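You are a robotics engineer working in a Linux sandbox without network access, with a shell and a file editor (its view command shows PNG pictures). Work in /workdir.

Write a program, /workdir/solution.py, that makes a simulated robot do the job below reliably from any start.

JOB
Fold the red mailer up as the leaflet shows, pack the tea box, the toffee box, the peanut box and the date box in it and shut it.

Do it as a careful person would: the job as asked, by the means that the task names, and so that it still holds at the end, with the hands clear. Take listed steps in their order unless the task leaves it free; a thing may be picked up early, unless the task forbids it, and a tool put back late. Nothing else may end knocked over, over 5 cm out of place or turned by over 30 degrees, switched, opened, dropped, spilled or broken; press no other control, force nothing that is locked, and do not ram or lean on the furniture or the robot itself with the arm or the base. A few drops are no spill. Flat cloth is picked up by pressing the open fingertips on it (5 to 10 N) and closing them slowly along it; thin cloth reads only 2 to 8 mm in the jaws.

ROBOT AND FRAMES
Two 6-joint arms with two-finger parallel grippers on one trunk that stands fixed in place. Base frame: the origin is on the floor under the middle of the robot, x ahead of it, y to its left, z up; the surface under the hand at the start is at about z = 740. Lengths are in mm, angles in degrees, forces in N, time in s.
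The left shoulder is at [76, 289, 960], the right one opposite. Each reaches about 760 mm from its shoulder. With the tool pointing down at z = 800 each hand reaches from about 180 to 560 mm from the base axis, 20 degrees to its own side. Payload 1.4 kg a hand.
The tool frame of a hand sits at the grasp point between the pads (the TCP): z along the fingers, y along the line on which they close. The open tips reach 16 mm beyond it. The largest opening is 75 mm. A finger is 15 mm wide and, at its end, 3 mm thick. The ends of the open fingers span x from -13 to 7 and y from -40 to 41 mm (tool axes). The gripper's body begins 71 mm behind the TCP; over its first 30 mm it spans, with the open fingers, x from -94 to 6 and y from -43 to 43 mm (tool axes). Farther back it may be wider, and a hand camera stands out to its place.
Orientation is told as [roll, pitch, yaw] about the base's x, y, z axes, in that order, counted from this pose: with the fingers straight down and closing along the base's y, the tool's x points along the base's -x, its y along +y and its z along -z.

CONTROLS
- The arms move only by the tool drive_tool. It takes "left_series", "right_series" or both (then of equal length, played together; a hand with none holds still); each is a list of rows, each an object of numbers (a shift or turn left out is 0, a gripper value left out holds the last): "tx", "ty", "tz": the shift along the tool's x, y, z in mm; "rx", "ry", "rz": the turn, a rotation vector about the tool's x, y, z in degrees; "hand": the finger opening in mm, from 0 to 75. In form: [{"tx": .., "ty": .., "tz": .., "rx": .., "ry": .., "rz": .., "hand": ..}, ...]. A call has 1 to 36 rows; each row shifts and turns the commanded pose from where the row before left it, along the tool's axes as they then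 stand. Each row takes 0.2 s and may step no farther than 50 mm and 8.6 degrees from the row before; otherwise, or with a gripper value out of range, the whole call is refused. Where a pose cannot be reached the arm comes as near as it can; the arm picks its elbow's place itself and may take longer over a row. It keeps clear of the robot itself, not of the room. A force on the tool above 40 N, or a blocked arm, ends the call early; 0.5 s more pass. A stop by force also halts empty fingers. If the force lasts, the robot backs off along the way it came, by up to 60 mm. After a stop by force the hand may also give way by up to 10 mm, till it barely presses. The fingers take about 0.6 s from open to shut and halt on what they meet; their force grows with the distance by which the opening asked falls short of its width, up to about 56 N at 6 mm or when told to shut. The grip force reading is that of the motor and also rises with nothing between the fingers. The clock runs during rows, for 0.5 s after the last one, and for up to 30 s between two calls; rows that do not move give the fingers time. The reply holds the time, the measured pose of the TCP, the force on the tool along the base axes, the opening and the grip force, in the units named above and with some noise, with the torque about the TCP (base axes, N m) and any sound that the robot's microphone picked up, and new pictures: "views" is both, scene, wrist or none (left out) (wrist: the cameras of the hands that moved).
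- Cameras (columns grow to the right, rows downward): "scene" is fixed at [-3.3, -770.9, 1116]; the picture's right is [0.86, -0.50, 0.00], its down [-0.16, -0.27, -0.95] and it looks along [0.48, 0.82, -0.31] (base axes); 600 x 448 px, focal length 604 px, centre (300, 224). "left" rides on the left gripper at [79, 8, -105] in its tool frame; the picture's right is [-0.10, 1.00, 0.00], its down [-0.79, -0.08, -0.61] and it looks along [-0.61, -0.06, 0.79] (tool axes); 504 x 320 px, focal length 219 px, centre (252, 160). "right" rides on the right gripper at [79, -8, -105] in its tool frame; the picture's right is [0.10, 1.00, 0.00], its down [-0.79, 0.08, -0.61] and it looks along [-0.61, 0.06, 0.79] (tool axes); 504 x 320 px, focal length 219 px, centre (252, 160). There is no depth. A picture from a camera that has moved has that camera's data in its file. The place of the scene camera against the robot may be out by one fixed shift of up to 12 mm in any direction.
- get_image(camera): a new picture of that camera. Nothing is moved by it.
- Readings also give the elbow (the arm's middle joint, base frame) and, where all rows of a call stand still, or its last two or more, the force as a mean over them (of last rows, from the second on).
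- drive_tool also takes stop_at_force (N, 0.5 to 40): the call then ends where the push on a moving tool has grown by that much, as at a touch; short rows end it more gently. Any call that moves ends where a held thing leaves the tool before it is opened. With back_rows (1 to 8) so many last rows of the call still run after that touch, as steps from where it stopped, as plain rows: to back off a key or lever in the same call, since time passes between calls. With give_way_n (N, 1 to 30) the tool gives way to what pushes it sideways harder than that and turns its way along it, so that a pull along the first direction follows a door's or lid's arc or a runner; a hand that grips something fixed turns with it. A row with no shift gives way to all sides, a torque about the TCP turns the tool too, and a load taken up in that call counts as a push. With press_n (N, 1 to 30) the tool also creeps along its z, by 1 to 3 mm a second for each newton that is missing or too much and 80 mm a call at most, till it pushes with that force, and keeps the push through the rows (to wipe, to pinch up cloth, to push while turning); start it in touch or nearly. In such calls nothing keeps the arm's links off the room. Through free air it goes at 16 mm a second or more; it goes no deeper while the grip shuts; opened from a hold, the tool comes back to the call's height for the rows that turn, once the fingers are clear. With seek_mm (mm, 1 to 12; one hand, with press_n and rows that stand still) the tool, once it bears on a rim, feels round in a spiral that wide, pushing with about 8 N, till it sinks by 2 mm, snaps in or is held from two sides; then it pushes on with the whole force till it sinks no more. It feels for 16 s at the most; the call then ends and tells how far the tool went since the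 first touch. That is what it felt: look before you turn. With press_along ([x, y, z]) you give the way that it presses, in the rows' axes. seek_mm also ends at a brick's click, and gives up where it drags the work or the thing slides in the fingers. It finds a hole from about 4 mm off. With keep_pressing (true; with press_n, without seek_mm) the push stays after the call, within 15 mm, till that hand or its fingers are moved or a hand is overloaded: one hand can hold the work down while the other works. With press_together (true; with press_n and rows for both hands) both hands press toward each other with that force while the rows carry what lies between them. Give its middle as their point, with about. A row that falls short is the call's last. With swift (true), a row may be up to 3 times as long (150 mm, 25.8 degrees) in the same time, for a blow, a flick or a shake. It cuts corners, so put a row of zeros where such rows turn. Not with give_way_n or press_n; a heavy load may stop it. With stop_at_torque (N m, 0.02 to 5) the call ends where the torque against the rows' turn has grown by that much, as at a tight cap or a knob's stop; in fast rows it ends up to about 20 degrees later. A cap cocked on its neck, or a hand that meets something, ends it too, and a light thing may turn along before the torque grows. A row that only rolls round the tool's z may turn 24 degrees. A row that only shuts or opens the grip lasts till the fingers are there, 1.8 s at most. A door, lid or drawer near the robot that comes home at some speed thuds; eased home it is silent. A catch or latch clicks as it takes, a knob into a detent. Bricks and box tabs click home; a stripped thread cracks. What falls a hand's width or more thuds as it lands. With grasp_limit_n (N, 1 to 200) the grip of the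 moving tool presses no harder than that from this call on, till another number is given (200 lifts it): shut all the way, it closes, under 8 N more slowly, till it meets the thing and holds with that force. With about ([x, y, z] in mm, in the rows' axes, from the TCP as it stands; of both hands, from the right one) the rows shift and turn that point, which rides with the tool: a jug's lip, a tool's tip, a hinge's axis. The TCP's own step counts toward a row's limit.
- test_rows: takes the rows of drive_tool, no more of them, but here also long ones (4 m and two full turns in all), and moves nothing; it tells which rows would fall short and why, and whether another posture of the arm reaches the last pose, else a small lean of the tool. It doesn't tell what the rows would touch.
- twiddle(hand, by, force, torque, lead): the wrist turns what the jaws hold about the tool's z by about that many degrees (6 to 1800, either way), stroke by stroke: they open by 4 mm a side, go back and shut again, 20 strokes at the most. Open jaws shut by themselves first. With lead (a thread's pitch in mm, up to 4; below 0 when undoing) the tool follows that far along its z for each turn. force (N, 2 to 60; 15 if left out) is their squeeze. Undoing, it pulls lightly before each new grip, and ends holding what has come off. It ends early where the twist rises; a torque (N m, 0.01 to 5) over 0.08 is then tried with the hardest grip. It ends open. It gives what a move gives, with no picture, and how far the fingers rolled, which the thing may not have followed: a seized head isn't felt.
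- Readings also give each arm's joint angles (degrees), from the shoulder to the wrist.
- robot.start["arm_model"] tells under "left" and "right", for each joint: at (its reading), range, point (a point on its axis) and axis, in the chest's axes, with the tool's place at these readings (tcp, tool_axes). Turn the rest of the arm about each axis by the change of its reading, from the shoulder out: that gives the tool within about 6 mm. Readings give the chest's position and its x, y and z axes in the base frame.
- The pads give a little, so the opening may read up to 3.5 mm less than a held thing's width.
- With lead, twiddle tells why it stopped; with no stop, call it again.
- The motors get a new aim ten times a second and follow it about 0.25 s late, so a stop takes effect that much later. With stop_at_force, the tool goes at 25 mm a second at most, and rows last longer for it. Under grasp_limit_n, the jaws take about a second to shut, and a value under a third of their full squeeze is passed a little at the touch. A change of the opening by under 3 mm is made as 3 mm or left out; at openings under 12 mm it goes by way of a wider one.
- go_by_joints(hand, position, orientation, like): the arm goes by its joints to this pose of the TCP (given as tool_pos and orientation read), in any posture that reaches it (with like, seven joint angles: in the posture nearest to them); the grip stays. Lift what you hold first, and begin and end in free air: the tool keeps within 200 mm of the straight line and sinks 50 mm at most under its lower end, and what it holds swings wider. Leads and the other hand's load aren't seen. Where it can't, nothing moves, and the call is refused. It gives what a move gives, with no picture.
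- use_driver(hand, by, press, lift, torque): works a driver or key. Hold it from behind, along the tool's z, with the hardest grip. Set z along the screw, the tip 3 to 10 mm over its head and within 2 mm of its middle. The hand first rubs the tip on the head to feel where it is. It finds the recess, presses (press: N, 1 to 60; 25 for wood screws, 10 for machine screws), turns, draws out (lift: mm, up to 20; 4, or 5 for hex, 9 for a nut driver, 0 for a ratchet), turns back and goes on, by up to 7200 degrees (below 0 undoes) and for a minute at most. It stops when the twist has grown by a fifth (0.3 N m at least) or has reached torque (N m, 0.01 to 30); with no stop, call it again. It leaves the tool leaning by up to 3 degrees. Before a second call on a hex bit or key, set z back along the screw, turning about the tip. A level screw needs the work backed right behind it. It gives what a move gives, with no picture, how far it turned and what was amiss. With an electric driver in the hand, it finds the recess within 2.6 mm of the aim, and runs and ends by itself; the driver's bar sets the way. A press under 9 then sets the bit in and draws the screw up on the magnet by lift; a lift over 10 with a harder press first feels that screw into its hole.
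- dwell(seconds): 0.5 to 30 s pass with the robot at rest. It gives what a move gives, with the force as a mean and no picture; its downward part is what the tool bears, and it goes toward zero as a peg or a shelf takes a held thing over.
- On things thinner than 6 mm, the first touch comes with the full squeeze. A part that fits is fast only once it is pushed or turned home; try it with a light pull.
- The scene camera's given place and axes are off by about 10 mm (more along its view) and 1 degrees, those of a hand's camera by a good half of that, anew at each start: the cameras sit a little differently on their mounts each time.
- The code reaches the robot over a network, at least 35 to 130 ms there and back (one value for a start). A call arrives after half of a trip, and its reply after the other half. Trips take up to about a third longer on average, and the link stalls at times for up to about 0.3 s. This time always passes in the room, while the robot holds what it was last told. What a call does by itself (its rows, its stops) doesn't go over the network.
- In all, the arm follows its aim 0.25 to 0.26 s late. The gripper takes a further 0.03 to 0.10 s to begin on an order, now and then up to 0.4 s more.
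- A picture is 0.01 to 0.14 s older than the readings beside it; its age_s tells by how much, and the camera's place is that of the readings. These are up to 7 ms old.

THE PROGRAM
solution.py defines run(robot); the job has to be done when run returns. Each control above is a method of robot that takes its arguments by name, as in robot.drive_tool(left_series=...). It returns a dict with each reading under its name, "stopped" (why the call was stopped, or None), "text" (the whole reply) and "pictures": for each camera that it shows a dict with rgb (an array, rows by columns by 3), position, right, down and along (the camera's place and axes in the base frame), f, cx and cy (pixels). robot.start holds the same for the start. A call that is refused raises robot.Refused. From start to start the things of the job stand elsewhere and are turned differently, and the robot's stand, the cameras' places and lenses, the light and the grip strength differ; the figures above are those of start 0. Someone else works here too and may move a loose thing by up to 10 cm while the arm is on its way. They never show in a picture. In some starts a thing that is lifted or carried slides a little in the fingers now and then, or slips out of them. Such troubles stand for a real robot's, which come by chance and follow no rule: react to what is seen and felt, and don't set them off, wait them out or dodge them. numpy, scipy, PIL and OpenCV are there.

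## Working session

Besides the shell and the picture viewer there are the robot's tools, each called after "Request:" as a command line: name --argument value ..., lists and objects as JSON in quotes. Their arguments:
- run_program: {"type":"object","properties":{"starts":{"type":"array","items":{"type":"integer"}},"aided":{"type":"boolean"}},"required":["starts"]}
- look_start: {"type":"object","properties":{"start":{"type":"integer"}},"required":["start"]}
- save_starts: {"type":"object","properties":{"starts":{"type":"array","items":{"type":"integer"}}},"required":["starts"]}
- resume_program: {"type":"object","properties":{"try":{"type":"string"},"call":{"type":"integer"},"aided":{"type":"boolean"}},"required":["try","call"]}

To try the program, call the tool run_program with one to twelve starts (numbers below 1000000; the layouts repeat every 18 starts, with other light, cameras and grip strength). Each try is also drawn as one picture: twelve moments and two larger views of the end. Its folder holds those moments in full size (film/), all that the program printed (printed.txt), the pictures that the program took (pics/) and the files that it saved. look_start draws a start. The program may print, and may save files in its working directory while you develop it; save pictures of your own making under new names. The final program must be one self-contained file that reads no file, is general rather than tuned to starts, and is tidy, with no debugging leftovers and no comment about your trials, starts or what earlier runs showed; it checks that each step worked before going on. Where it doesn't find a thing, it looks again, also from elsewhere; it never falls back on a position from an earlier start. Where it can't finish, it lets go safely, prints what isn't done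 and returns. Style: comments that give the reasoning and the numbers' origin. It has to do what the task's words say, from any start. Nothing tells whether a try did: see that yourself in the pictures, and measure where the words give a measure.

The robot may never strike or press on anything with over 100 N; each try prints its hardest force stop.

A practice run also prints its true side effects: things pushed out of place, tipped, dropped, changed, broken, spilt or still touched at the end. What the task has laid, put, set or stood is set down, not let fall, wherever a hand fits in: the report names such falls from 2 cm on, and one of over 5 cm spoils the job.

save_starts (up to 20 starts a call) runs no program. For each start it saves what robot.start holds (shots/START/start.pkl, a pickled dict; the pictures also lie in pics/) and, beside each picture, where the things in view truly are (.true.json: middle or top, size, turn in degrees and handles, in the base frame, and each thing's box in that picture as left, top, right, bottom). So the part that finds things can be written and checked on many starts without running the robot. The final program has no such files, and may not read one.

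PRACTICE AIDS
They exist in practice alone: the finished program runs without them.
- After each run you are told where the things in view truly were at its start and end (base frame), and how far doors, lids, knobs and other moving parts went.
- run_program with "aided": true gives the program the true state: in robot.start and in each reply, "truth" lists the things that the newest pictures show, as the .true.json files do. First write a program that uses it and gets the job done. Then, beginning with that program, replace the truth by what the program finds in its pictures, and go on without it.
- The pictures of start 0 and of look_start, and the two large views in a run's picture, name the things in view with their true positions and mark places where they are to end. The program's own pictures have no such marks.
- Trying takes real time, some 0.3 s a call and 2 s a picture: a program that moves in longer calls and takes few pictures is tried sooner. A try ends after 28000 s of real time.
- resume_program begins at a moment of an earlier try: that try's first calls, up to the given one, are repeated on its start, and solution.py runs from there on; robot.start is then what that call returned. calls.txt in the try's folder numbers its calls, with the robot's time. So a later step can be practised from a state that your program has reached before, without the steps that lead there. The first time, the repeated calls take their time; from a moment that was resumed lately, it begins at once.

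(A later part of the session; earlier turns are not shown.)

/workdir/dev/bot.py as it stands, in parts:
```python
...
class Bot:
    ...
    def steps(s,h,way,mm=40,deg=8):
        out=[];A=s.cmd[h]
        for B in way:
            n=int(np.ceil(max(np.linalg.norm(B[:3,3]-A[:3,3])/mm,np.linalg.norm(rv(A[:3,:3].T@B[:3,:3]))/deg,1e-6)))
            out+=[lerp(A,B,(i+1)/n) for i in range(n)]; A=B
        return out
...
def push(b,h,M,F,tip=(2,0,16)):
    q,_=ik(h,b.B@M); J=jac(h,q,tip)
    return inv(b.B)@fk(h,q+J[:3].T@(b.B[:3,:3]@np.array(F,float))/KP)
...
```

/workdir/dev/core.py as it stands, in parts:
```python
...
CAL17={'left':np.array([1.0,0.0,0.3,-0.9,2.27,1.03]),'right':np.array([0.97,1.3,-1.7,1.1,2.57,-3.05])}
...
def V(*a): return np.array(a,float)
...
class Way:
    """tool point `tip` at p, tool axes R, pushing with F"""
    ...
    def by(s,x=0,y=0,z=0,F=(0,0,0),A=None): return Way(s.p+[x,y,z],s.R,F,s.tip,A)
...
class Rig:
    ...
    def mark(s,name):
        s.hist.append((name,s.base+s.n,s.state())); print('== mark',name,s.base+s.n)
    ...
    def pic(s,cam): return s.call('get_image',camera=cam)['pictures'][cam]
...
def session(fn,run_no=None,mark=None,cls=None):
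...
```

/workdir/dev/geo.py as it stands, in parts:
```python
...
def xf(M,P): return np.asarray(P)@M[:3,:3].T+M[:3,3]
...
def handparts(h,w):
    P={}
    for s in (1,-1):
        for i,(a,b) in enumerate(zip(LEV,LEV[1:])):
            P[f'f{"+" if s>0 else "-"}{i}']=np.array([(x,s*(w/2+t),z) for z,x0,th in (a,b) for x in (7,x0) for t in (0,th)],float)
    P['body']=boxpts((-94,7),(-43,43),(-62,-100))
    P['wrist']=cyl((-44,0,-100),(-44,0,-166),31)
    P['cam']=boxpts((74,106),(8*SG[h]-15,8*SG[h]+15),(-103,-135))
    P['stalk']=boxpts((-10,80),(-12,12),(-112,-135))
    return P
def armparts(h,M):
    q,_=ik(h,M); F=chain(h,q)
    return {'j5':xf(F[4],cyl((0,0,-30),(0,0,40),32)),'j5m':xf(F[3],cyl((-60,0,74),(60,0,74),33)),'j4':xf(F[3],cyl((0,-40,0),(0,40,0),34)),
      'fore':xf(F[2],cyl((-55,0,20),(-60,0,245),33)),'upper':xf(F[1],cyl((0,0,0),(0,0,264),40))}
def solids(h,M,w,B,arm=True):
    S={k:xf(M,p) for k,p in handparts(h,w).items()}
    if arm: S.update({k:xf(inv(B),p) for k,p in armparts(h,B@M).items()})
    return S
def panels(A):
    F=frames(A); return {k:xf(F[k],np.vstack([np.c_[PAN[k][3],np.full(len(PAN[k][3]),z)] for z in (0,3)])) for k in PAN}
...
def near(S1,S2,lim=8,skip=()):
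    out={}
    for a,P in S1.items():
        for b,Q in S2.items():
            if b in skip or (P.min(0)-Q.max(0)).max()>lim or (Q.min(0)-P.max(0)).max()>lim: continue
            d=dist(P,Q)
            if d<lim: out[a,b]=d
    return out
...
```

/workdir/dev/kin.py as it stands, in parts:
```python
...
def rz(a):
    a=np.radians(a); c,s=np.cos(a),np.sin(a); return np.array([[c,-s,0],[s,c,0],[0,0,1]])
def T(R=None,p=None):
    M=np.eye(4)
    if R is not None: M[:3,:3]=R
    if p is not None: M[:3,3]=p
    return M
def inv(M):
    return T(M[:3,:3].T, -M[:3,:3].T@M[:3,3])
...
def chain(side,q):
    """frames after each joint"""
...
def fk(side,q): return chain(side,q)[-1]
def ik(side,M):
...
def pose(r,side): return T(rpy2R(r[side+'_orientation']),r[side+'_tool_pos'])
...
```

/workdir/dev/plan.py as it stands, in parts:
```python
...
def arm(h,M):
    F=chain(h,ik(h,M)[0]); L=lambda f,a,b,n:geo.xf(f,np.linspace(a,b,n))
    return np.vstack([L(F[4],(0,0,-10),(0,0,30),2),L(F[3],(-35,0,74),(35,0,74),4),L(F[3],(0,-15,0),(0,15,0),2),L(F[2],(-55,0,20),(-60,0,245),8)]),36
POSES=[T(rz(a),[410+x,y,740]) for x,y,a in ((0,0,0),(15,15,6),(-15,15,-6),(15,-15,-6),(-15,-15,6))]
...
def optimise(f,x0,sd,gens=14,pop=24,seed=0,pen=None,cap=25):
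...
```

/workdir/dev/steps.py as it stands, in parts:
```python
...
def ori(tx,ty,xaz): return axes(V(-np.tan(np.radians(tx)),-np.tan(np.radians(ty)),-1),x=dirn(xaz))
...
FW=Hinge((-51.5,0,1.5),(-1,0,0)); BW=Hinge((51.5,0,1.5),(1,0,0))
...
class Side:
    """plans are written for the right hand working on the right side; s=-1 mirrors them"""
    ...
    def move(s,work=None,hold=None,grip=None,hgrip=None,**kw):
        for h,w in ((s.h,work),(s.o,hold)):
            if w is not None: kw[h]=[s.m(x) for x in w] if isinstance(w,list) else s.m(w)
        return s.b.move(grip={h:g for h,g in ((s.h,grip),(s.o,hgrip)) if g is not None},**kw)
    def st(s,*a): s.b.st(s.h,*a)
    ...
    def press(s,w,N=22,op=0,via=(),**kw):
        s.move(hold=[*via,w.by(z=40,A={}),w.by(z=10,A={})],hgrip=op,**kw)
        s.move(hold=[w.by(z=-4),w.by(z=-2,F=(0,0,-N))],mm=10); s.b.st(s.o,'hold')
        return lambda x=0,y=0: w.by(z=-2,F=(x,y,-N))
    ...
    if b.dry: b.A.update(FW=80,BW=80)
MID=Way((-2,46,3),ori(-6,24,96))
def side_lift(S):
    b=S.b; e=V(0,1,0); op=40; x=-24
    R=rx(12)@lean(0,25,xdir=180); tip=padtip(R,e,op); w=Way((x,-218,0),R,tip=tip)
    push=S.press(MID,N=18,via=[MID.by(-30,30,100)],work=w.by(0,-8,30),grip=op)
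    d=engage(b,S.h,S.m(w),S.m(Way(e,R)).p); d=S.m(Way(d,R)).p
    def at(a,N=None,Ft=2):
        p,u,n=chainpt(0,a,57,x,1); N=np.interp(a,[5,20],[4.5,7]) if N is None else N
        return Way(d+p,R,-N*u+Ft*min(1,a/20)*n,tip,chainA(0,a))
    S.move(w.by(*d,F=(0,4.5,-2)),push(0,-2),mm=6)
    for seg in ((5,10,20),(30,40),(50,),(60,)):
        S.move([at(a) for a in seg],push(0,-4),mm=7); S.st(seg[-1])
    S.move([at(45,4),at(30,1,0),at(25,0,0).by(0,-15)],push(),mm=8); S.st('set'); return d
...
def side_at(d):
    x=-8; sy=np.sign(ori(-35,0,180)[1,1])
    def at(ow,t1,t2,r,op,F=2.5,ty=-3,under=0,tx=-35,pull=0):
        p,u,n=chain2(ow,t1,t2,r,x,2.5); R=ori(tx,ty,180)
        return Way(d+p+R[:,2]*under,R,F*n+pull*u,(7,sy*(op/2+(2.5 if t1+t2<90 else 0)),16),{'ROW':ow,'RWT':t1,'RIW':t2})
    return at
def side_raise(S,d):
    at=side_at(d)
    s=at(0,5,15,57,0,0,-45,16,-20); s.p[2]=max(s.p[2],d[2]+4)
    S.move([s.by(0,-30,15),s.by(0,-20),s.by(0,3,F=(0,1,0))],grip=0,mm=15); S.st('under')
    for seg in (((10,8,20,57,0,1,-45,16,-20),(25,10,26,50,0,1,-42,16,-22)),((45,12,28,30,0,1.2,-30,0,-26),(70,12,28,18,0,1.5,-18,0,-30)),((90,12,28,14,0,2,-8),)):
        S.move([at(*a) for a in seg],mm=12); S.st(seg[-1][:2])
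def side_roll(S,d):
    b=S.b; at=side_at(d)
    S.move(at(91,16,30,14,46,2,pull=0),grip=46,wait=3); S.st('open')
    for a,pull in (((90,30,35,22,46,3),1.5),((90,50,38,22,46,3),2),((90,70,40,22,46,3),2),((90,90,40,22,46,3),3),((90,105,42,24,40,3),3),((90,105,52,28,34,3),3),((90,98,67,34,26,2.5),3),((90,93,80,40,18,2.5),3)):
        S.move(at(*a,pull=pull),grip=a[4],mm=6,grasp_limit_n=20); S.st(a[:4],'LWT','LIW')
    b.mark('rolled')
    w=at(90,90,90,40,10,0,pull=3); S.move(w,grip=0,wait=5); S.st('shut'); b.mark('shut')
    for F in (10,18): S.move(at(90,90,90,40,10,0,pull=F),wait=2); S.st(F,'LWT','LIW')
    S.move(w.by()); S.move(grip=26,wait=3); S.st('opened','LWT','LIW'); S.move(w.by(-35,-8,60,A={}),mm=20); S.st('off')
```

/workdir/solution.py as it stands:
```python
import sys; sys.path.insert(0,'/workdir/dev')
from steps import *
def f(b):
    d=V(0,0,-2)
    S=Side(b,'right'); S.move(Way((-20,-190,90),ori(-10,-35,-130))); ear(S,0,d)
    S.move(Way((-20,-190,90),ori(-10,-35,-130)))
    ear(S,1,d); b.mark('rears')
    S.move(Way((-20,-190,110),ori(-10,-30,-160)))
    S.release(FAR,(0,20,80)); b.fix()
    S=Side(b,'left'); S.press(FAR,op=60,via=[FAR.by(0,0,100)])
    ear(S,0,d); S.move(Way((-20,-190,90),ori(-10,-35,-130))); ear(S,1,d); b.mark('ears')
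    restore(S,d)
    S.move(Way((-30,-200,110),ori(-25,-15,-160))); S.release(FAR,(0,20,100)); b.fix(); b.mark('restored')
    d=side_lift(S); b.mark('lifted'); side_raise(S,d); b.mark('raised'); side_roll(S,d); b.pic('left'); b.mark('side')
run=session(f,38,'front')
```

```bash
cd /workdir && python3 - <<'E'
import pickle,sys
sys.path.insert(0,'dev')
from core import *
L=pickle.load(open('runs/039_start17/log.pkl','rb'))
e=L[-1]; print(e['r']['text'][:1500]); print(L[-2]['r']['right_joint angles'],L[-2]['r']['left_joint angles']); print(len(e['kw']['right_series'])); print(e['q'])
E
```

```text
clock: 231.3
left_tool_pos: [385.0, 216.5, 792.0]
left_orientation: [-14.5, -23.5, 5.9]
left_wrist_force: [0.4, -0.6, -1.0]
left_torque: [0.01, -0.02, 0.01]
left_opening: 39.9
left_grip_force: 0.0
left_joint angles: [8.5, 17.6, 0.0, 134.4, 1.8, 81.6, 13.4]
left_elbow: [159.1, 285.0, 1212.0]
right_tool_pos: [411.6, -44.3, 790.3]
right_orientation: [-1.7, -27.4, 82.7]
right_wrist_force: [0.7, 0.9, -2.0]
right_torque: [0.0, -0.06, -0.03]
right_opening: 0.0
right_grip_force: 38.3
right_joint angles: [32.6, 36.0, 0.0, 103.1, 21.1, 70.5, -46.2]
right_elbow: [207.1, -206.1, 1174.0]
left joints allow a turn about the tool's z of: [140.0, -110.0]
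right joints allow a turn about the tool's z of: [170.0, -70.0]
the right forearm leant on something, up to 12 N
chest position: [-0.3, -0.0, 960.0]
chest axes: [[1.0, 0.0, 0.0], [0.0, 1.0, 0.0], [0.0, 0.0, 1.0]]
stops so far: 1
stopped in row 29 (right hand): the arm was blocked (forearm on something outside); the commanded pose is now the measured one
[0.2, 33.1, 0.0, 99.5, 53.4, 60.0, 78.2] [11.8, 4.2, 0.0, 129.0, 20.0, 80.0, -4.2]
29
{'left': array([  8.2,  18.1, 134.5,   1.6,  81.7,  13.6]), 'right': array([ 33. ,  38.8, 104. ,  18.7,  70.9, -45.9])}
```

View /workdir/runs/039_start17/film.png

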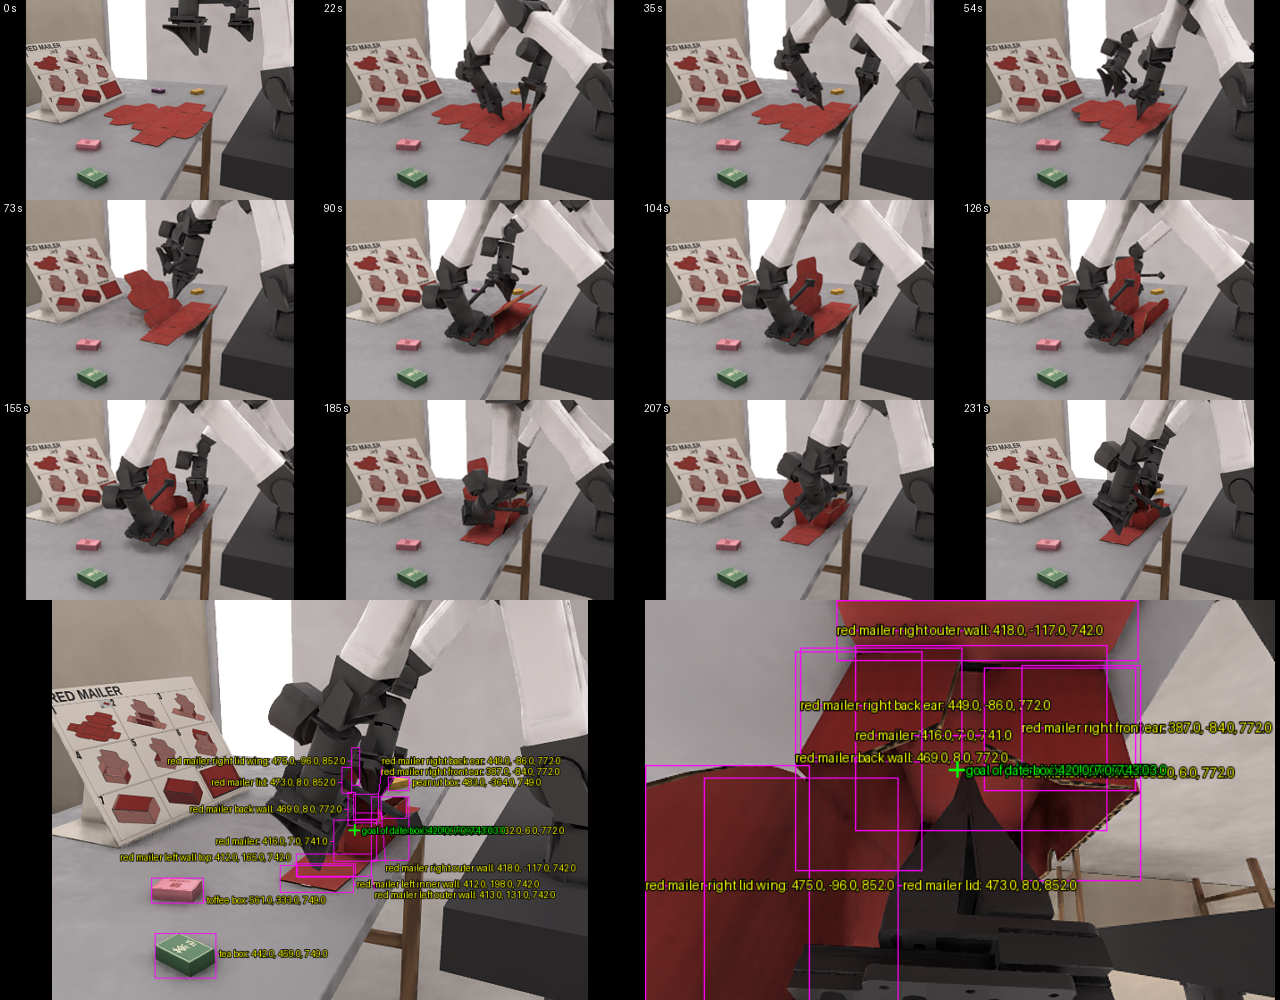

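```bash
cd /workdir && cat > tmp/t2.py <<'E'
import pickle,sys
sys.path.insert(0,'dev')
from core import *
import geo,cv2
L=pickle.load(open('runs/039_start17/log.pkl','rb'))
r=L[-1]['r']; B=T(rz(1),[416,7,740]); A=dict(FW=86,BW=86.2,LID=1.4,TF=-1,RFE=90,RBE=80,LFE=88,LBE=84)
h='right'; q=ik(h,pose(r,h))[0]+CAL17[h]; M=inv(B)@fk(h,q)
print({k:round(v) for k,v in geo.near(geo.solids(h,M,0,B),geo.panels(A),30).items()})
F=chain(h,q); P=geo.xf(inv(F[3])@B,geo.panels(A)['TF']); print(P[[4,5]])
E
python3 tmp/t2.py; ls runs/039_start17/film runs/039_start17/pics
```

```text
{('f+0', 'base'): 26, ('f+0', 'RFE'): 29, ('f+1', 'RFE'): 26, ('f+2', 'RFE'): 26, ('f+3', 'RFE'): 26, ('f+4', 'FW'): 30, ('f+4', 'RFE'): 29, ('f-0', 'base'): 26, ('f-0', 'RFE'): 29, ('f-1', 'RFE'): 28, ('f-2', 'RFE'): 28, ('body', 'LID'): 15, ('body', 'TF'): 18, ('body', 'RLW'): 20, ('j5m', 'TF'): 10}
[[-133.3   72.5  119.4]
 [ -74.2  -25.1   99.1]]
runs/039_start17/film:
00_0s.png
01_22s.png
02_35s.png
03_54s.png
04_73s.png
05_90s.png
06_104s.png
07_126s.png
08_155s.png
09_185s.png
10_207s.png
11_231s.pngls: cannot access 'runs/039_start17/pics': No such file or directory
```

```bash
cd /workdir && cat >> tmp/t2.py <<'E'
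c=pickle.load(open('shots/17/start.pkl','rb'))['pictures']['scene']
im=cv2.imread('runs/039_start17/film/11_231s.png'); print(im.shape); k=2*600/im.shape[1]; im=cv2.resize(im,None,fx=k,fy=k,interpolation=cv2.INTER_CUBIC)
im=(255*(im/255.)**.6).astype('u1')
def pr(P):
    D=P-c['position']; z=D@c['along']; return np.c_[c['cx']+c['f']*(D@c['right'])/z,c['cy']+c['f']*(D@c['down'])/z]*2
o=im.copy()
for h in SG:
    q=ik(h,pose(r,h))[0]+CAL17[h]; M=inv(B)@fk(h,q)
    for n,P in geo.solids(h,M,r[h+'_opening'],B).items():
        if n[0]!='f' or n=='fore': cv2.polylines(o,[cv2.convexHull(pr(geo.xf(B,P)).astype('i4'))],True,(0,255,0) if h=='left' else (255,100,0))
for P in geo.panels(A).values(): cv2.polylines(o,[cv2.convexHull(pr(geo.xf(B,P)).astype('i4'))],True,(0,255,255))
cv2.imwrite('tmp/m.png',np.hstack([im[60:680,420:1000],o[60:680,420:1000]]))
E
python3 tmp/t2.py
```

```text
{('f+0', 'base'): 26, ('f+0', 'RFE'): 29, ('f+1', 'RFE'): 26, ('f+2', 'RFE'): 26, ('f+3', 'RFE'): 26, ('f+4', 'FW'): 30, ('f+4', 'RFE'): 29, ('f-0', 'base'): 26, ('f-0', 'RFE'): 29, ('f-1', 'RFE'): 28, ('f-2', 'RFE'): 28, ('body', 'LID'): 15, ('body', 'TF'): 18, ('body', 'RLW'): 20, ('j5m', 'TF'): 10}
[[-133.3   72.5  119.4]
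 [ -74.2  -25.1   99.1]]
(400, 640, 3)
```

View /workdir/tmp/m.png

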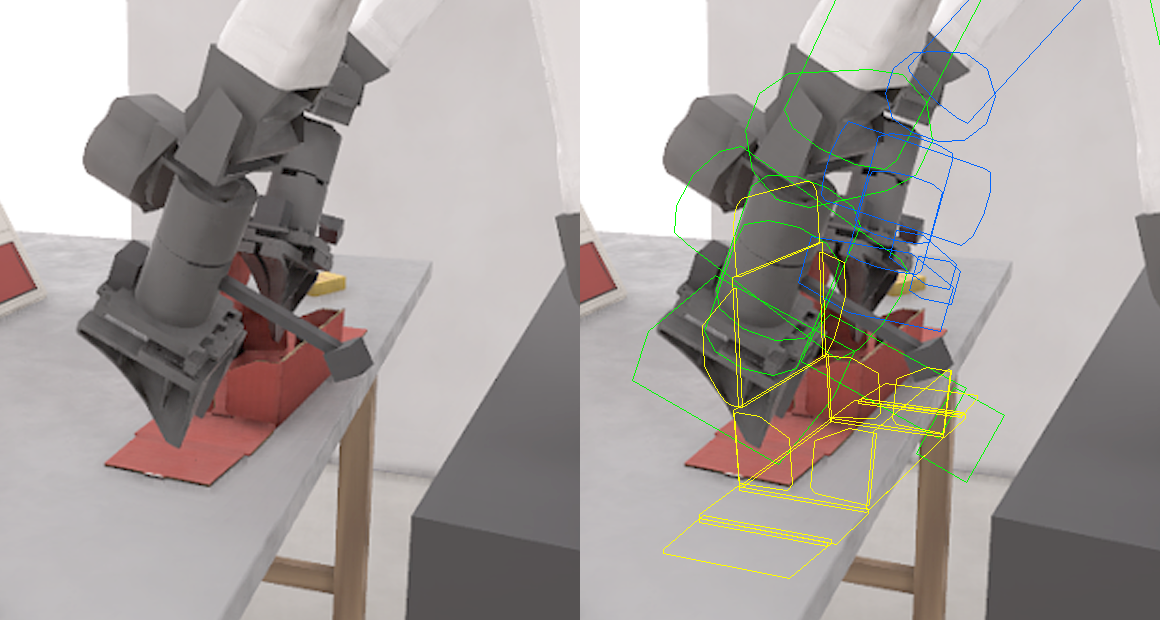

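```bash
cd /workdir && sed -i 's/k=2\*600\/im.shape\[1\]; im=cv2.resize(im,None,fx=k,fy=k,interpolation=cv2.INTER_CUBIC)/k=2*448\/400; im=cv2.resize(im,None,fx=k,fy=k,interpolation=cv2.INTER_CUBIC); im=im[:,(im.shape[1]-1200)\/\/2:].copy()/' tmp/t2.py && python3 tmp/t2.py >/dev/null
```

```text
(no output)
```

View /workdir/tmp/m.png

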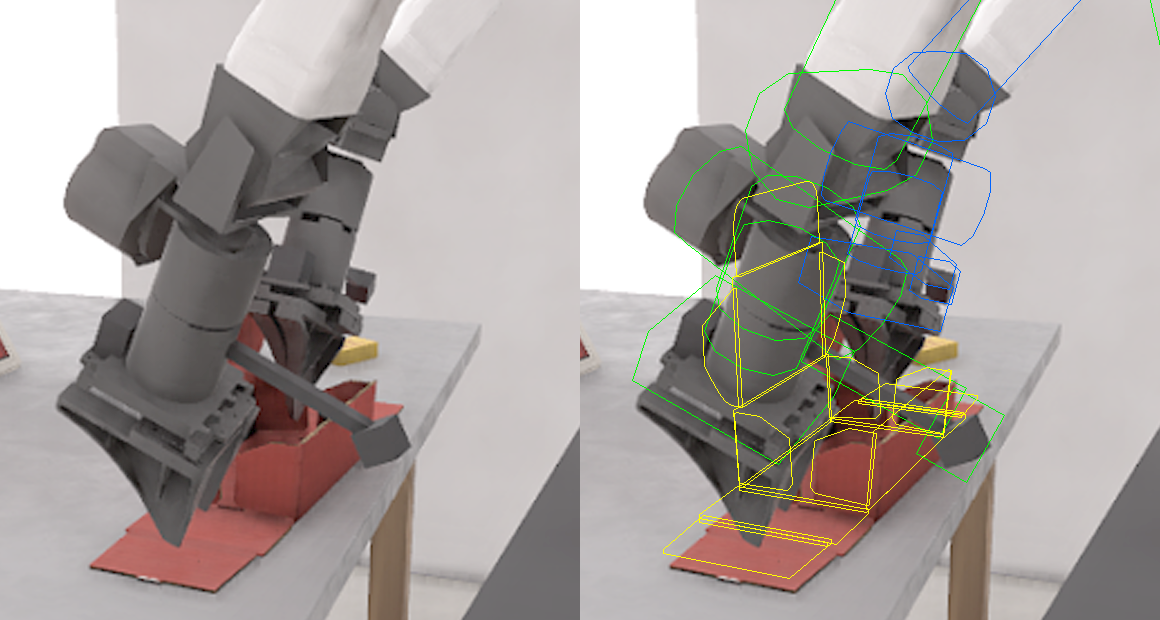

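```bash
cd /workdir && sed -i "s/cyl((-60,0,74),(60,0,74),33)/cyl((-88,0,73),(20,0,73),32)/; s/boxpts((74,106),(8\*SG\[h\]-15,8\*SG\[h\]+15),(-103,-135))/boxpts((74,104),(8*SG[h]-15,8*SG[h]+15),(-103,-133))/" dev/geo.py && sed -i "s/L(F\[3\],(-35,0,74),(35,0,74),4)/L(F[3],(-64,0,73),(0,0,73),4)/" dev/plan.py && cat > tmp/s4.py <<'E'
import sys; sys.path.insert(0,'/workdir/dev')
from plan import *
import steps
at=steps.side_at(V(0,0,0))
A0=dict(FW=88,BW=90,LID=2,RFE=88,RBE=88,LFE=90,LBE=90)
W=[(at(*a),a[4]) for a in ((70,12,28,18,0,1.5,-18,0,-30),(90,50,38,22,46,3),(90,90,40,22,46,3),(90,90,90,40,10,0))]
def f(x,y,tx,ty,az):
    H=Way((x,y,3),ori(tx,ty,az),(0,0,-18))
    return [({**A0,**w.A},{'right':(w,op),'left':(H,0)},{'right':['ROW','RWT','RIW','RFE','RBE'],'left':['base']}) for w,op in W[:3]]+[(A0,{'left':(H.by(z=z),0)},{}) for z in (40,)]
optimise(f,dict(x=-2,y=46,tx=-10,ty=24,az=96),dict(x=8,y=6,tx=6,ty=6,az=15),pen=lambda y,**k:max(0,y-50)*.5)
E
time python3 tmp/s4.py
```

```text
{'x': 6, 'y': 45, 'tx': -7, 'ty': 25, 'az': 57} [(0.3, 'l.body-LFE', 0), (1.1, 'l.f-2-FW', 0), (1.3, 'r.f+3-TF', 2), (2.5, 'l.f+3-hand', 2), (4.2, 'l.arm-card', 0)]
real	0m7.361s
user	0m8.623s
sys	0m0.079s
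```

```bash
cd /workdir && python3 - <<'E'
s=open('dev/steps.py').read()
s=s.replace("MID=Way((-2,46,3),ori(-6,24,96))","MID=Way((-51.5,42,30),ori(0,25,90))")
s=s.replace("push=S.press(MID,N=18,via=[MID.by(-30,30,100)],work=w.by(0,-8,30),grip=op)","""S.move(w.by(0,-8,30),[MID.by(0,50,80,A={}),MID.by(0,20,45,A={}),MID.by(A={})],grip=op,hgrip=36)
    S.move(hold=MID,hgrip=0,grasp_limit_n=25,wait=4); push=lambda x=0,y=0: MID.by(F=(x,y,-16)); S.move(hold=push()); b.st(S.o,'pinch')""")
open('dev/steps.py','w').write(s)
open('solution.py','w').write('''import sys; sys.path.insert(0,'/workdir/dev')
from steps import *
def f(b):
    S=Side(b,'left')
    d=side_lift(S); b.mark('lifted'); side_raise(S,d); b.mark('raised'); side_roll(S,d); b.pic('left'); b.mark('side')
run=session(f,39,'restored')
''')
E
./dry | python3 tmp/filt.py | tail -40; cat tmp/filt.py
```

```text
# {} [-24. 226.   8.] r.f+1-FW:-6
# {'LOW': 0, 'LWT': 2.5, 'LIW': 2.5} [-24.  218.    5.8] r.f+1-FW:-6
# {'LOW': 0, 'LWT': 5.0, 'LIW': 5.0} [-24.  217.4  11. ] r.f+1-FW:-6
# {'LOW': 0, 'LWT': 10.0, 'LIW': 10.0} [-24.  214.9  21.2] r.f+1-FW:-6
# {'LOW': 0, 'LWT': 15.0, 'LIW': 15.0} [-24.  210.7  30.9] r.f+1-FW:-6
# {'LOW': 0, 'LWT': 20.0, 'LIW': 20.0} [-24.  205.   39.7] r.f+1-FW:-6
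# {'LOW': 0, 'LWT': 25.0, 'LIW': 25.0} [-24.  197.9  47.4] r.f+1-FW:-6
# {'LOW': 0, 'LWT': 30.0, 'LIW': 30.0} [-24.  189.6  53.7] r.f+1-FW:-6
# {'LOW': 0, 'LWT': 22.5, 'LIW': 22.5} [-24.  201.6  43.7] r.f+1-FW:-6
# {'LOW': 0, 'LWT': 15.0, 'LIW': 15.0} [-24.  210.7  30.9] r.f+1-FW:-6
# {'LOW': 10, 'LWT': 8, 'LIW': 20} [ -4.  195.3  36.4] r.f+1-FW:-6
# {'LOW': 25, 'LWT': 10, 'LIW': 26} [ -3.4 170.3  62.3] r.f+1-FW:-6
# {'LOW': 45, 'LWT': 12, 'LIW': 28} [ -8.  145.2  80. ] r.f+1-FW:-6
# {'LOW': 70, 'LWT': 12, 'LIW': 28} [ -8.  111.3  83.4] r.f+1-FW:-6
# {'LOW': 90, 'LWT': 12, 'LIW': 28} [-8.  84.8 81.5] r.f+1-FW:-6
# {'LOW': 91, 'LWT': 16, 'LIW': 30} [-8.  81.7 80.4] r.f+1-FW:-6
# {'LOW': 90, 'LWT': 30, 'LIW': 35} [-8. 71. 80.] r.f+1-FW:-6
# {'LOW': 90, 'LWT': 50, 'LIW': 38} [-8.  66.2 70.2] r.f+1-FW:-6
# {'LOW': 90, 'LWT': 70, 'LIW': 40} [-8.  65.4 59.8] r.f+1-FW:-6
# {'LOW': 90, 'LWT': 90, 'LIW': 40} [-8.  68.1 50.4] r.f+1-FW:-6
# {'LOW': 90, 'LWT': 105, 'LIW': 42} [-8.  71.6 42.1] r.f+1-FW:-6
# {'LOW': 90, 'LWT': 105, 'LIW': 52} [-8.  73.5 36.1] r.f+1-FW:-6
# {'LOW': 90, 'LWT': 98, 'LIW': 67} [-8.  75.4 29.5] r.f+1-FW:-6
# {'LOW': 90, 'LWT': 93, 'LIW': 80} [-8.  79.2 22.9] r.f+1-FW:-6
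# {'LOW': 90, 'LWT': 90, 'LIW': 90} [-8.  84.  22.6] l.f-1-LWT:-5 l.f-1-LIW:-6 r.f+1-FW:-6
# {'LOW': 90, 'LWT': 90, 'LIW': 90} [-8.  84.  22.6] l.f-1-LWT:-5 l.f-1-LIW:-6 r.f+1-FW:-6
# {'LOW': 90, 'LWT': 90, 'LIW': 90} [-8.  84.  22.6] l.f-1-LWT:-5 l.f-1-LIW:-6 r.f+1-FW:-6
# {} [-43.   92.   82.7] r.f+1-FW:-6
dry time 48
import sys,re
for l in sys.stdin:
    l=re.sub(r' [lr]\.f[+-]0-\w+:-?\d+','',l.rstrip())
    if l.startswith('#') and l.rstrip().endswith(']'): continue
    print(l)
```

Request:
resume_program --try "039_start17" --call 93 --aided true

```text
start 17: the program ran to its end; ended at 275 s after 31 calls; force stops 0; side effects: favour front is still touched; favour left inner is still touched; picture: runs/040_start17/film.png
truly, at the start (base frame, mm): red mailer middle [432.0, 25.0, 741.0], turned -90.0 degrees; tea box middle [442.0, 459.0, 749.0], turned -10.0 degrees; red mailer inside top [436.0, 25.0, 743.0], turned -90.0 degrees; toffee box middle [561.0, 333.0, 749.0], turned 17.0 degrees; peanut box middle [483.0, -364.0, 749.0], turned -113.0 degrees; date box middle [665.0, -302.0, 749.0], turned 169.0 degrees; red mailer left front ear middle [352.0, 137.0, 741.0], turned to -0.0 degrees (shut 90.0, open 0.0); red mailer front wall middle [351.0, 25.0, 741.0], turned to 0.0 degrees (shut 90.0, open 0.0); red mailer left outer wall middle [433.0, 149.0, 741.0], turned to -0.0 degrees (shut 90.0, open 0.0); red mailer left wall top middle [433.0, 182.0, 741.0], turned to -0.0 degrees (shut 90.0, open 0.0); red mailer left inner wall middle [433.0, 215.0, 741.0], turned to -0.0 degrees (shut 90.0, open 0.0); red mailer left back ear middle [513.0, 137.0, 741.0], turned to 0.0 degrees (shut 90.0, open 0.0); red mailer right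 front ear middle [351.0, -88.0, 741.0], turned to -0.0 degrees (shut 90.0, open 0.0); red mailer back wall middle [514.0, 24.0, 741.0], turned to -0.0 degrees (shut 90.0, open 0.0); red mailer right outer wall middle [432.0, -99.0, 741.0], turned to -0.0 degrees (shut 90.0, open 0.0); red mailer left lid wing middle [595.0, 128.0, 741.0], turned to 0.0 degrees (shut 90.0, open 0.0)
truly, at the end (base frame, mm): red mailer middle [415.0, 6.0, 742.0], turned -89.0 degrees; tea box middle [442.0, 459.0, 749.0], turned -10.0 degrees; red mailer inside top [419.0, 6.0, 743.0], turned -89.0 degrees; toffee box middle [561.0, 333.0, 749.0], turned 17.0 degrees; red mailer right front ear middle [387.0, -84.0, 771.0], turned to 90.6 degrees (shut 90.0, open 0.0); red mailer front wall middle [363.0, 6.0, 772.0], turned to 90.1 degrees (shut 90.0, open 0.0); red mailer left inner wall middle [413.0, 108.0, 811.0], turned to 40.5 degrees (shut 90.0, open 0.0); red mailer left wall top middle [413.0, 135.0, 793.0], turned to 57.1 degrees (shut 90.0, open 0.0); red mailer left front ear middle [385.0, 96.0, 771.0], turned to 88.4 degrees (shut 90.0, open 0.0); red mailer left outer wall middle [413.0, 118.0, 766.0], turned to 52.7 degrees (shut 90.0, open 0.0); red mailer right back ear middle [447.0, -87.0, 772.0], turned to 80.5 degrees (shut 90.0, open 0.0); red mailer right outer wall middle [416.0, -118.0, 742.0], turned to 0.0 degrees (shut 90.0, open 0.0); red mailer left back ear middle [445.0, 99.0, 772.0], turned to 84.5 degrees (shut 90.0, open 0.0); red mailer left lid wing middle [473.0, 111.0, 852.0], turned to 1.4 degrees (shut 90.0, open 0.0); red mailer back wall middle [469.0, 7.0, 772.0], turned to 85.0 degrees (shut 90.0, open 0.0); red mailer lid middle [475.0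, 7.0, 852.0], turned to 0.9 degrees (shut 90.0, open 0.0)
truly, parts that move: red mailer left front ear turns from 90 (shut) to 0 (open) degrees: -0 at the start, -9.1 to 154.7 on the way, 88.4 at the end; red mailer front wall turns from 90 (shut) to 0 (open) degrees: 0 at the start, 0 to 92.7 on the way, 90.1 at the end; red mailer left outer wall turns from 90 (shut) to 0 (open) degrees: -0 at the start, -0 to 90.4 on the way, 52.7 at the end; red mailer left wall top turns from 90 (shut) to 0 (open) degrees: -0 at the start, -0 to 96.7 on the way, 57.1 at the end; red mailer left inner wall turns from 90 (shut) to 0 (open) degrees: -0 at the start, -0 to 70.5 on the way, 40.5 at the end; red mailer left back ear turns from 90 (shut) to 0 (open) degrees: 0 at the start, -11.6 to 148.7 on the way, 84.5 at the end; red mailer right front ear turns from 90 (shut) to 0 (open) degrees: -0 at the start, -9.1 to 158.7 on the way, 90.6 at the end; red mailer back wall turns from 90 (shut) to 0 (open) degrees: -0 at the start, -0 to 86.9 on the way, 85 at the end
```

```bash
cd /workdir && sed -i 's/f\[+-\]0-/f[+-][01]-/' tmp/filt.py; ./o | cut -c1-150
```

```text
96 pinch r [-55.7 -46.3  24.6] F [ -0.4  -0.5 -13.3] op3 [414, 6, 742] -89.0  BW=86 FW=90 LBE=84 LFE=88 LID=1 LLW=1 RBE=80 RFE=91 RLW=1 TF=-1
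97 touch l [-24.8 226.3  -1.6] F [ 2.1 -0.8 -5.5] op40 [414, 6, 742] -89.0  
98 slide l [-27.3 217.5  -1.3] F [ 1.3 -3.2 -5.9] op40 [414, 6, 742] -89.0  
100 20 l [-24.  210.   21.9] F [ 1.2 -6.9 -3.1] op41 [415, 6, 742] -90.0  LIW=11 LWT=11
101 40 l [-24.1 200.7  38.9] F [ 0.1 -6.1 -3. ] op41 [415, 6, 742] -90.0  LIW=21 LWT=18
102 50 l [-24.4 193.2  46.8] F [ 0.3 -5.4 -4.3] op40 [415, 6, 742] -90.0  LIW=32
103 60 l [-24.6 185.   52.6] F [-0.  -4.5 -4.7] op40 [415, 6, 742] -90.0  LIW=42
104 set l [-24.9 226.1  23.7] F [ 0.4  0.2 -0.4] op40 [415, 6, 742] -90.0  LIW=18 LWT=6
== mark lifted 104
105 under l [ -5.4 199.    8. ] F [ 0.1 -0.2  0.3] op0 [415, 6, 742] -90.0  LIW=20 LWT=7
106 (25, 10) l [ -3.5 169.9  61. ] F [ 0.5 -1.2  0.2] op0 [415, 6, 742] -90.0  LIW=33 LOW=19 LWT=15
107 (70, 12) l [ -3.8 108.3  86.9] F [ 1.1 -2.3 -3.9] op0 [415, 6, 741] -90.0  LOW=64
108 (90, 12) l [-7.2 79.5 81.9] F [ 0.6 -1.2 -2.1] op0 [415, 5, 741] -90.0  LBE=90 LFE=90 LIW=24 LOW=90 LWT=11
== mark raised 108
109 open l [-7.3 78.4 79.9] F [ 0.4 -1.2 -1.9] op46 [415, 5, 741] -90.0  LIW=29 LWT=14
110 (90, 30, 35, 22) l [-7.9 72.9 77.8] F [ 0.4 -3.2 -2.6] op46 [415, 5, 741] -90.0  LIW=35 LWT=20
111 (90, 50, 38, 22) l [-8.2 67.6 68.5] F [ 0.2 -2.6 -3.4] op46 [415, 5, 741] -90.0  LIW=38 LWT=45
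112 (90, 70, 40, 22) l [-8.5 67.8 57.9] F [ 0.2 -1.5 -4.1] op46 [415, 5, 741] -90.0  LIW=34 LWT=78
113 (90, 90, 40, 22) l [-9.  66.  47.2] F [-0.2  0.  -3.5] op46 [415, 5, 741] -90.0  LIW=39 LOW=87 LWT=89
114 (90, 105, 42, 24) l [-9.9 70.7 39.8] F [ 0.5  0.8 -4.6] op40 [415, 5, 741] -90.0  LIW=50 LOW=89 LWT=96
115 (90, 105, 52, 28) l [-10.8  74.5  31.4] F [-0.2  1.7 -2.8] op33 [415, 6, 741] -90.0  LIW=65 LWT=96
116 (90, 98, 67, 34) l [-11.3  73.5  26.5] F [ 0.9  1.7 -4.2] op26 [415, 6, 741] -89.0  LIW=64 LWT=97
117 (90, 93, 80, 40) l [-11.3  75.9  24.7] F [ 2.7  1.6 -7.4] op20 [415, 6, 741] -89.0  LIW=66 LWT=95
== mark rolled 117
118 shut l [-11.2  78.6  25.1] F [ 3.2 -0.4 -7.8] op20 [415, 6, 741] -89.0  LIW=68 LWT=94
== mark shut 118
119 10 l [-12.6  79.4  23.6] F [  2.7  -0.3 -14. ] op20 [415, 6, 741] -89.0  LIW=69 LWT=94
120 18 l [-15.4  81.1  21.7] F [  2.7  -0.3 -21.9] op20 [415, 6, 741] -89.0  LIW=70 LWT=93
122 opened l [-10.8  77.3  25.8] F [ 2.8  0.  -3.7] op27 [415, 6, 741] -89.0  LIW=66 LWT=91
123 off l [-43.6  92.3  82.5] F [ 0.6 -0.3 -1.1] op27 [415, 6, 742] -89.0  LBE=84 LFE=88 LIW=40 LOW=53 LWT=57
== mark side 124
== mark end 124
```

```bash
cd /workdir && python3 - <<'E'
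s=open('dev/steps.py').read()
i=s.index('def side_roll')
s=s[:i]+'''def side_roll(S,d):
    b=S.b; at=side_at(d); K=('LWT','LIW') if S.h=='left' else ('RWT','RIW')
    S.move(at(91,16,30,14,46,2,pull=0),grip=46,wait=3); S.st('open')
    for a,pull in (((90,30,35,22,46,3),1.5),((90,50,38,22,46,3),2),((90,70,40,22,46,3),2),((90,90,40,22,46,3),3),((90,100,47,26,40,3,0),3),((90,97,60,36,34,2,3),3),((90,96,65,46,32,1.8,5),3)):
        S.move(at(*a,pull=pull),grip=a[4],mm=6,grasp_limit_n=20); S.st(a[:4],*K)
    b.mark('rolled')
    S.move(at(90,96,65,42,32,1.8,5,pull=-1)); S.st('ease',*K)
    w=at(90,70,110,42,10,0,5); S.move(w,grip=0,wait=5,mm=2); S.st('shut',*K); b.mark('shut')
    for ty in (10,15,20): S.move(at(90,70,110,42,10,0,ty,pull=8),wait=2); S.st(ty,*K)
    S.move(grip=0,grasp_limit_n=6,wait=4); S.st('light',*K)
    S.move(at(90,90,90,42,30,0,10),grip=30,wait=3); S.st('opened',*K); S.move(w.by(-35,-8,60,A={}),mm=20); S.st('off',*K)
'''
open('dev/steps.py','w').write(s)
open('solution.py','w').write('''import sys; sys.path.insert(0,'/workdir/dev')
from steps import *
def f(b):
    S=Side(b,'left'); d=V(0,.5,-1.3)
    if b.dry: b.robot.r['right_opening']=3
    side_roll(S,d); b.pic('left'); b.mark('side')
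run=session(f,40,'raised')
''')
E
./dry | python3 tmp/filt.py | tail -40
```

```text
# {'LOW': 90, 'LWT': 97, 'LIW': 60} [-8.  69.7 28.4] ARMS j5m-j5m:15
# {'LOW': 90, 'LWT': 96, 'LIW': 65} [-8.  68.7 18. ] l.f+2-LWT:4 ARMS j5m-j5m:11
# {'LOW': 90, 'LWT': 96, 'LIW': 65} [-8.  70.  21.8] l.f+2-LOW:4 ARMS j5m-j5m:10
# {'LOW': 90, 'LWT': 70, 'LIW': 110} [-8.  84.  21.6] ARMS j5m-j5m:13
# {'LOW': 90, 'LWT': 70, 'LIW': 110} [-8.  84.  21.6] ARMS j5m-j5m:0
# {'LOW': 90, 'LWT': 70, 'LIW': 110} [-8.  84.  21.6] ARMS j5m-j5m:-12
# {'LOW': 90, 'LWT': 70, 'LIW': 110} [-8.  84.  21.6] ARMS j5m-j5m:-24
# {'LOW': 90, 'LWT': 90, 'LIW': 90} [-8.  83.5 19.3] ARMS j5m-j5m:8
dry time 21
```

```bash
cd /workdir && sed -i 's/MID=Way((-51.5,42,30),ori(0,25,90))/MID=Way((-51.5,46,34),ori(0,42,90))/; s/for ty in (10,15,20)/for ty in (9,13,17)/' dev/steps.py && cat > solution.py <<'E'
import sys; sys.path.insert(0,'/workdir/dev')
from steps import *
def f(b):
    S=Side(b,'left'); d=V(0,.5,-1.3)
    S.move(hold=Way((-51.5,42,30),ori(0,25,90))); S.move(hgrip=30,wait=2); S.move(hold=MID.by(A={})); S.move(hold=MID,hgrip=0,grasp_limit_n=25,wait=4); S.move(hold=MID.by(F=(0,0,-16))); b.st('right','pinch')
    side_raise(S,d); b.mark('raised'); side_roll(S,d); b.pic('left'); b.mark('side')
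run=session(f,40,'lifted')
E
./dry | python3 tmp/filt.py | tail -40
```

```text
# {'LOW': 90, 'LWT': 96, 'LIW': 65} [-8.  68.7 18. ] l.f+2-LWT:4
# {'LOW': 90, 'LWT': 96, 'LIW': 65} [-8.  70.  21.8] l.f+2-LOW:4
# {'LOW': 90, 'LWT': 70, 'LIW': 110} [-8.  84.  21.6] ARMS j5m-body:18
dry time 35
```

Request:
resume_program --try "040_start17" --call 104 --aided true

```text
start 17: the program ran to its end; ended at 284 s after 26 calls; force stops 0; side effects: favour front is still touched; picture: runs/041_start17/film.png
truly, at the start (base frame, mm): red mailer middle [432.0, 25.0, 741.0], turned -90.0 degrees; tea box middle [442.0, 459.0, 749.0], turned -10.0 degrees; red mailer inside top [436.0, 25.0, 743.0], turned -90.0 degrees; toffee box middle [561.0, 333.0, 749.0], turned 17.0 degrees; peanut box middle [483.0, -364.0, 749.0], turned -113.0 degrees; date box middle [665.0, -302.0, 749.0], turned 169.0 degrees; red mailer left front ear middle [352.0, 137.0, 741.0], turned to -0.0 degrees (shut 90.0, open 0.0); red mailer front wall middle [351.0, 25.0, 741.0], turned to 0.0 degrees (shut 90.0, open 0.0); red mailer left outer wall middle [433.0, 149.0, 741.0], turned to -0.0 degrees (shut 90.0, open 0.0); red mailer left wall top middle [433.0, 182.0, 741.0], turned to -0.0 degrees (shut 90.0, open 0.0); red mailer left inner wall middle [433.0, 215.0, 741.0], turned to -0.0 degrees (shut 90.0, open 0.0); red mailer left back ear middle [513.0, 137.0, 741.0], turned to 0.0 degrees (shut 90.0, open 0.0); red mailer right front ear middle [351.0, -88.0, 741.0], turned to -0.0 degrees (shut 90.0, open 0.0); red mailer back wall middle [514.0, 24.0, 741.0], turned to -0.0 degrees (shut 90.0, open 0.0); red mailer right outer wall middle [432.0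, -99.0, 741.0], turned to -0.0 degrees (shut 90.0, open 0.0); red mailer left lid wing middle [595.0, 128.0, 741.0], turned to 0.0 degrees (shut 90.0, open 0.0)
truly, at the end (base frame, mm): red mailer middle [416.0, 7.0, 742.0], turned -89.0 degrees; tea box middle [442.0, 459.0, 749.0], turned -10.0 degrees; toffee box middle [561.0, 333.0, 749.0], turned 17.0 degrees; date box middle [665.0, -302.0, 749.0], turned 169.0 degrees; red mailer right front ear middle [388.0, -83.0, 771.0], turned to 90.6 degrees (shut 90.0, open 0.0); red mailer front wall middle [364.0, 6.0, 772.0], turned to 89.3 degrees (shut 90.0, open 0.0); red mailer left wall top middle [414.0, 97.0, 803.0], turned to 82.5 degrees (shut 90.0, open 0.0); red mailer left front ear middle [385.0, 96.0, 771.0], turned to 89.4 degrees (shut 90.0, open 0.0); red mailer left inner wall middle [414.0, 93.0, 774.0], turned to 96.8 degrees (shut 90.0, open 0.0); red mailer left outer wall middle [414.0, 100.0, 772.0], turned to 89.6 degrees (shut 90.0, open 0.0); red mailer right back ear middle [447.0, -86.0, 771.0], turned to 80.5 degrees (shut 90.0, open 0.0); red mailer right outer wall middle [417.0, -117.0, 742.0], turned to 0.2 degrees (shut 90.0, open 0.0); red mailer left lid wing middle [468.0, 112.0, 853.0], turned to 1.4 degrees (shut 90.0, open 0.0); red mailer left back ear middle [444.0, 97.0, 771.0], turned to 89.4 degrees (shut 90.0, open 0.0); red mailer back wall middle [468.0, 7.0, 772.0], turned to 88.3 degrees (shut 90.0, open 0.0); red mailer right lid wing middle [471.0, -97.0, 853.0], turned to 1.4 degrees (shut 90.0, open 0.0)
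truly, parts that move: red mailer left front ear turns from 90 (shut) to 0 (open) degrees: -0 at the start, -0 to 90.2 on the way, 89.4 at the end; red mailer front wall turns from 90 (shut) to 0 (open) degrees: 0 at the start, 0 to 90.1 on the way, 89.3 at the end; red mailer left outer wall turns from 90 (shut) to 0 (open) degrees: -0 at the start, -0 to 90.5 on the way, 89.6 at the end; red mailer left wall top turns from 90 (shut) to 0 (open) degrees: -0 at the start, -0 to 91.3 on the way, 82.5 at the end; red mailer left inner wall turns from 90 (shut) to 0 (open) degrees: -0 at the start, -0 to 111.3 on the way, 96.8 at the end; red mailer left back ear turns from 90 (shut) to 0 (open) degrees: 0 at the start, 0 to 90.5 on the way, 89.4 at the end; red mailer right front ear turns from 90 (shut) to 0 (open) degrees: -0 at the start, -0 to 90.6 on the way, 90.6 at the end; red mailer back wall turns from 90 (shut) to 0 (open) degrees: -0 at the start, -0 to 88.3 on the way, 88.3 at the end
```

```bash
cd /workdir && ./o | cut -c1-150
```

```text
109 pinch r [-53.  -51.3  31.2] F [ -0.2   0.8 -16.3] op3 [415, 7, 742] -89.0  BW=84 FW=89 LBE=84 LFE=88 LID=1 LIW=18 LLW=1 LWT=6 RBE=80 RFE=91 RLW=1 
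110 under l [ -5.  198.4   7.1] F [0.  0.1 0.5] op0 [415, 7, 742] -89.0  LIW=20 LWT=7
111 (25, 10) l [ -3.7 169.9  61.9] F [ 0.6 -1.4 -0. ] op0 [415, 7, 742] -89.0  LIW=34 LOW=20 LWT=15
112 (70, 12) l [ -4.5 107.5  87. ] F [ 0.5 -1.5 -1.9] op0 [415, 7, 741] -89.0  LIW=32 LOW=66
113 (90, 12) l [-7.6 80.5 80.8] F [ 0.2 -0.9 -1.1] op0 [415, 7, 741] -89.0  LBE=90 LFE=90 LIW=26 LOW=90 LWT=11
== mark raised 113
114 open l [-6.7 79.4 79.7] F [ 0.2 -1.3 -1.7] op45 [415, 7, 742] -89.0  LIW=30 LWT=14
115 (90, 30, 35, 22) l [-7.9 72.7 78.1] F [ 0.2 -3.  -2.3] op45 [415, 7, 741] -89.0  LIW=36 LWT=21
116 (90, 50, 38, 22) l [-7.8 67.7 68.1] F [-0.3 -2.3 -2.7] op45 [415, 7, 741] -89.0  LIW=38 LWT=46
117 (90, 70, 40, 22) l [-8.  69.2 57.7] F [ 0.2 -1.6 -3.9] op45 [415, 7, 741] -89.0  LIW=35 LWT=78
118 (90, 90, 40, 22) l [-11.6  63.5  47. ] F [ 0.1  0.6 -3.3] op46 [415, 7, 741] -89.0  LBE=89 LFE=89 LIW=40 LOW=87 LWT=86
119 (90, 100, 47, 26) l [-11.5  69.3  37.9] F [ 1.   0.8 -4.8] op41 [415, 7, 741] -89.0  LIW=53 LOW=88 LWT=91
120 (90, 97, 60, 36) l [-11.9  68.   25. ] F [ 0.3  1.2 -2.6] op34 [415, 7, 741] -89.0  LBE=90 LIW=64 LWT=91
121 (90, 96, 65, 46) l [-13.3  69.   13.5] F [ 0.1  1.2 -1.3] op31 [415, 7, 741] -89.0  LIW=72 LWT=91
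== mark rolled 121
122 ease l [-8.3 72.  20.3] F [-0.2  1.8  1.4] op31 [415, 7, 742] -89.0  LIW=72 LWT=90
123 shut l [-7.9 83.4 23.4] F [-0.7  0.4  2.9] op10 [416, 7, 742] -89.0  LFE=90 LIW=111 LOW=90 LWT=69
== mark shut 123
124 9 l [-9.  84.4 21.5] F [-1.2  0.1 -2.7] op12 [416, 7, 741] -89.0  LIW=105 LWT=75
   ! None {'heard': 'click'}
125 13 l [-9.1 85.5 20.7] F [-1.8 -0.2 -1.2] op15 [416, 7, 741] -89.0  LIW=98 LWT=83
126 17 l [-9.3 86.6 20.3] F [-2.  -0.7 -0.5] op18 [416, 7, 741] -89.0  LIW=97 LWT=83
127 light l [-9.6 86.8 20.2] F [-1.3 -0.9 -1.4] op18 [416, 7, 741] -89.0  BW=85 LIW=97 LWT=83
128 opened l [-8.2 83.  19.2] F [ 0.1  0.1 -0.3] op30 [416, 7, 742] -89.0  BW=88 LIW=97 LOW=90 LWT=82
129 off l [-41.9  92.   82.7] F [-0.1 -0.1  0.3] op30 [416, 7, 742] -89.0  LIW=97 LWT=82
== mark side 130
== mark end 130
```

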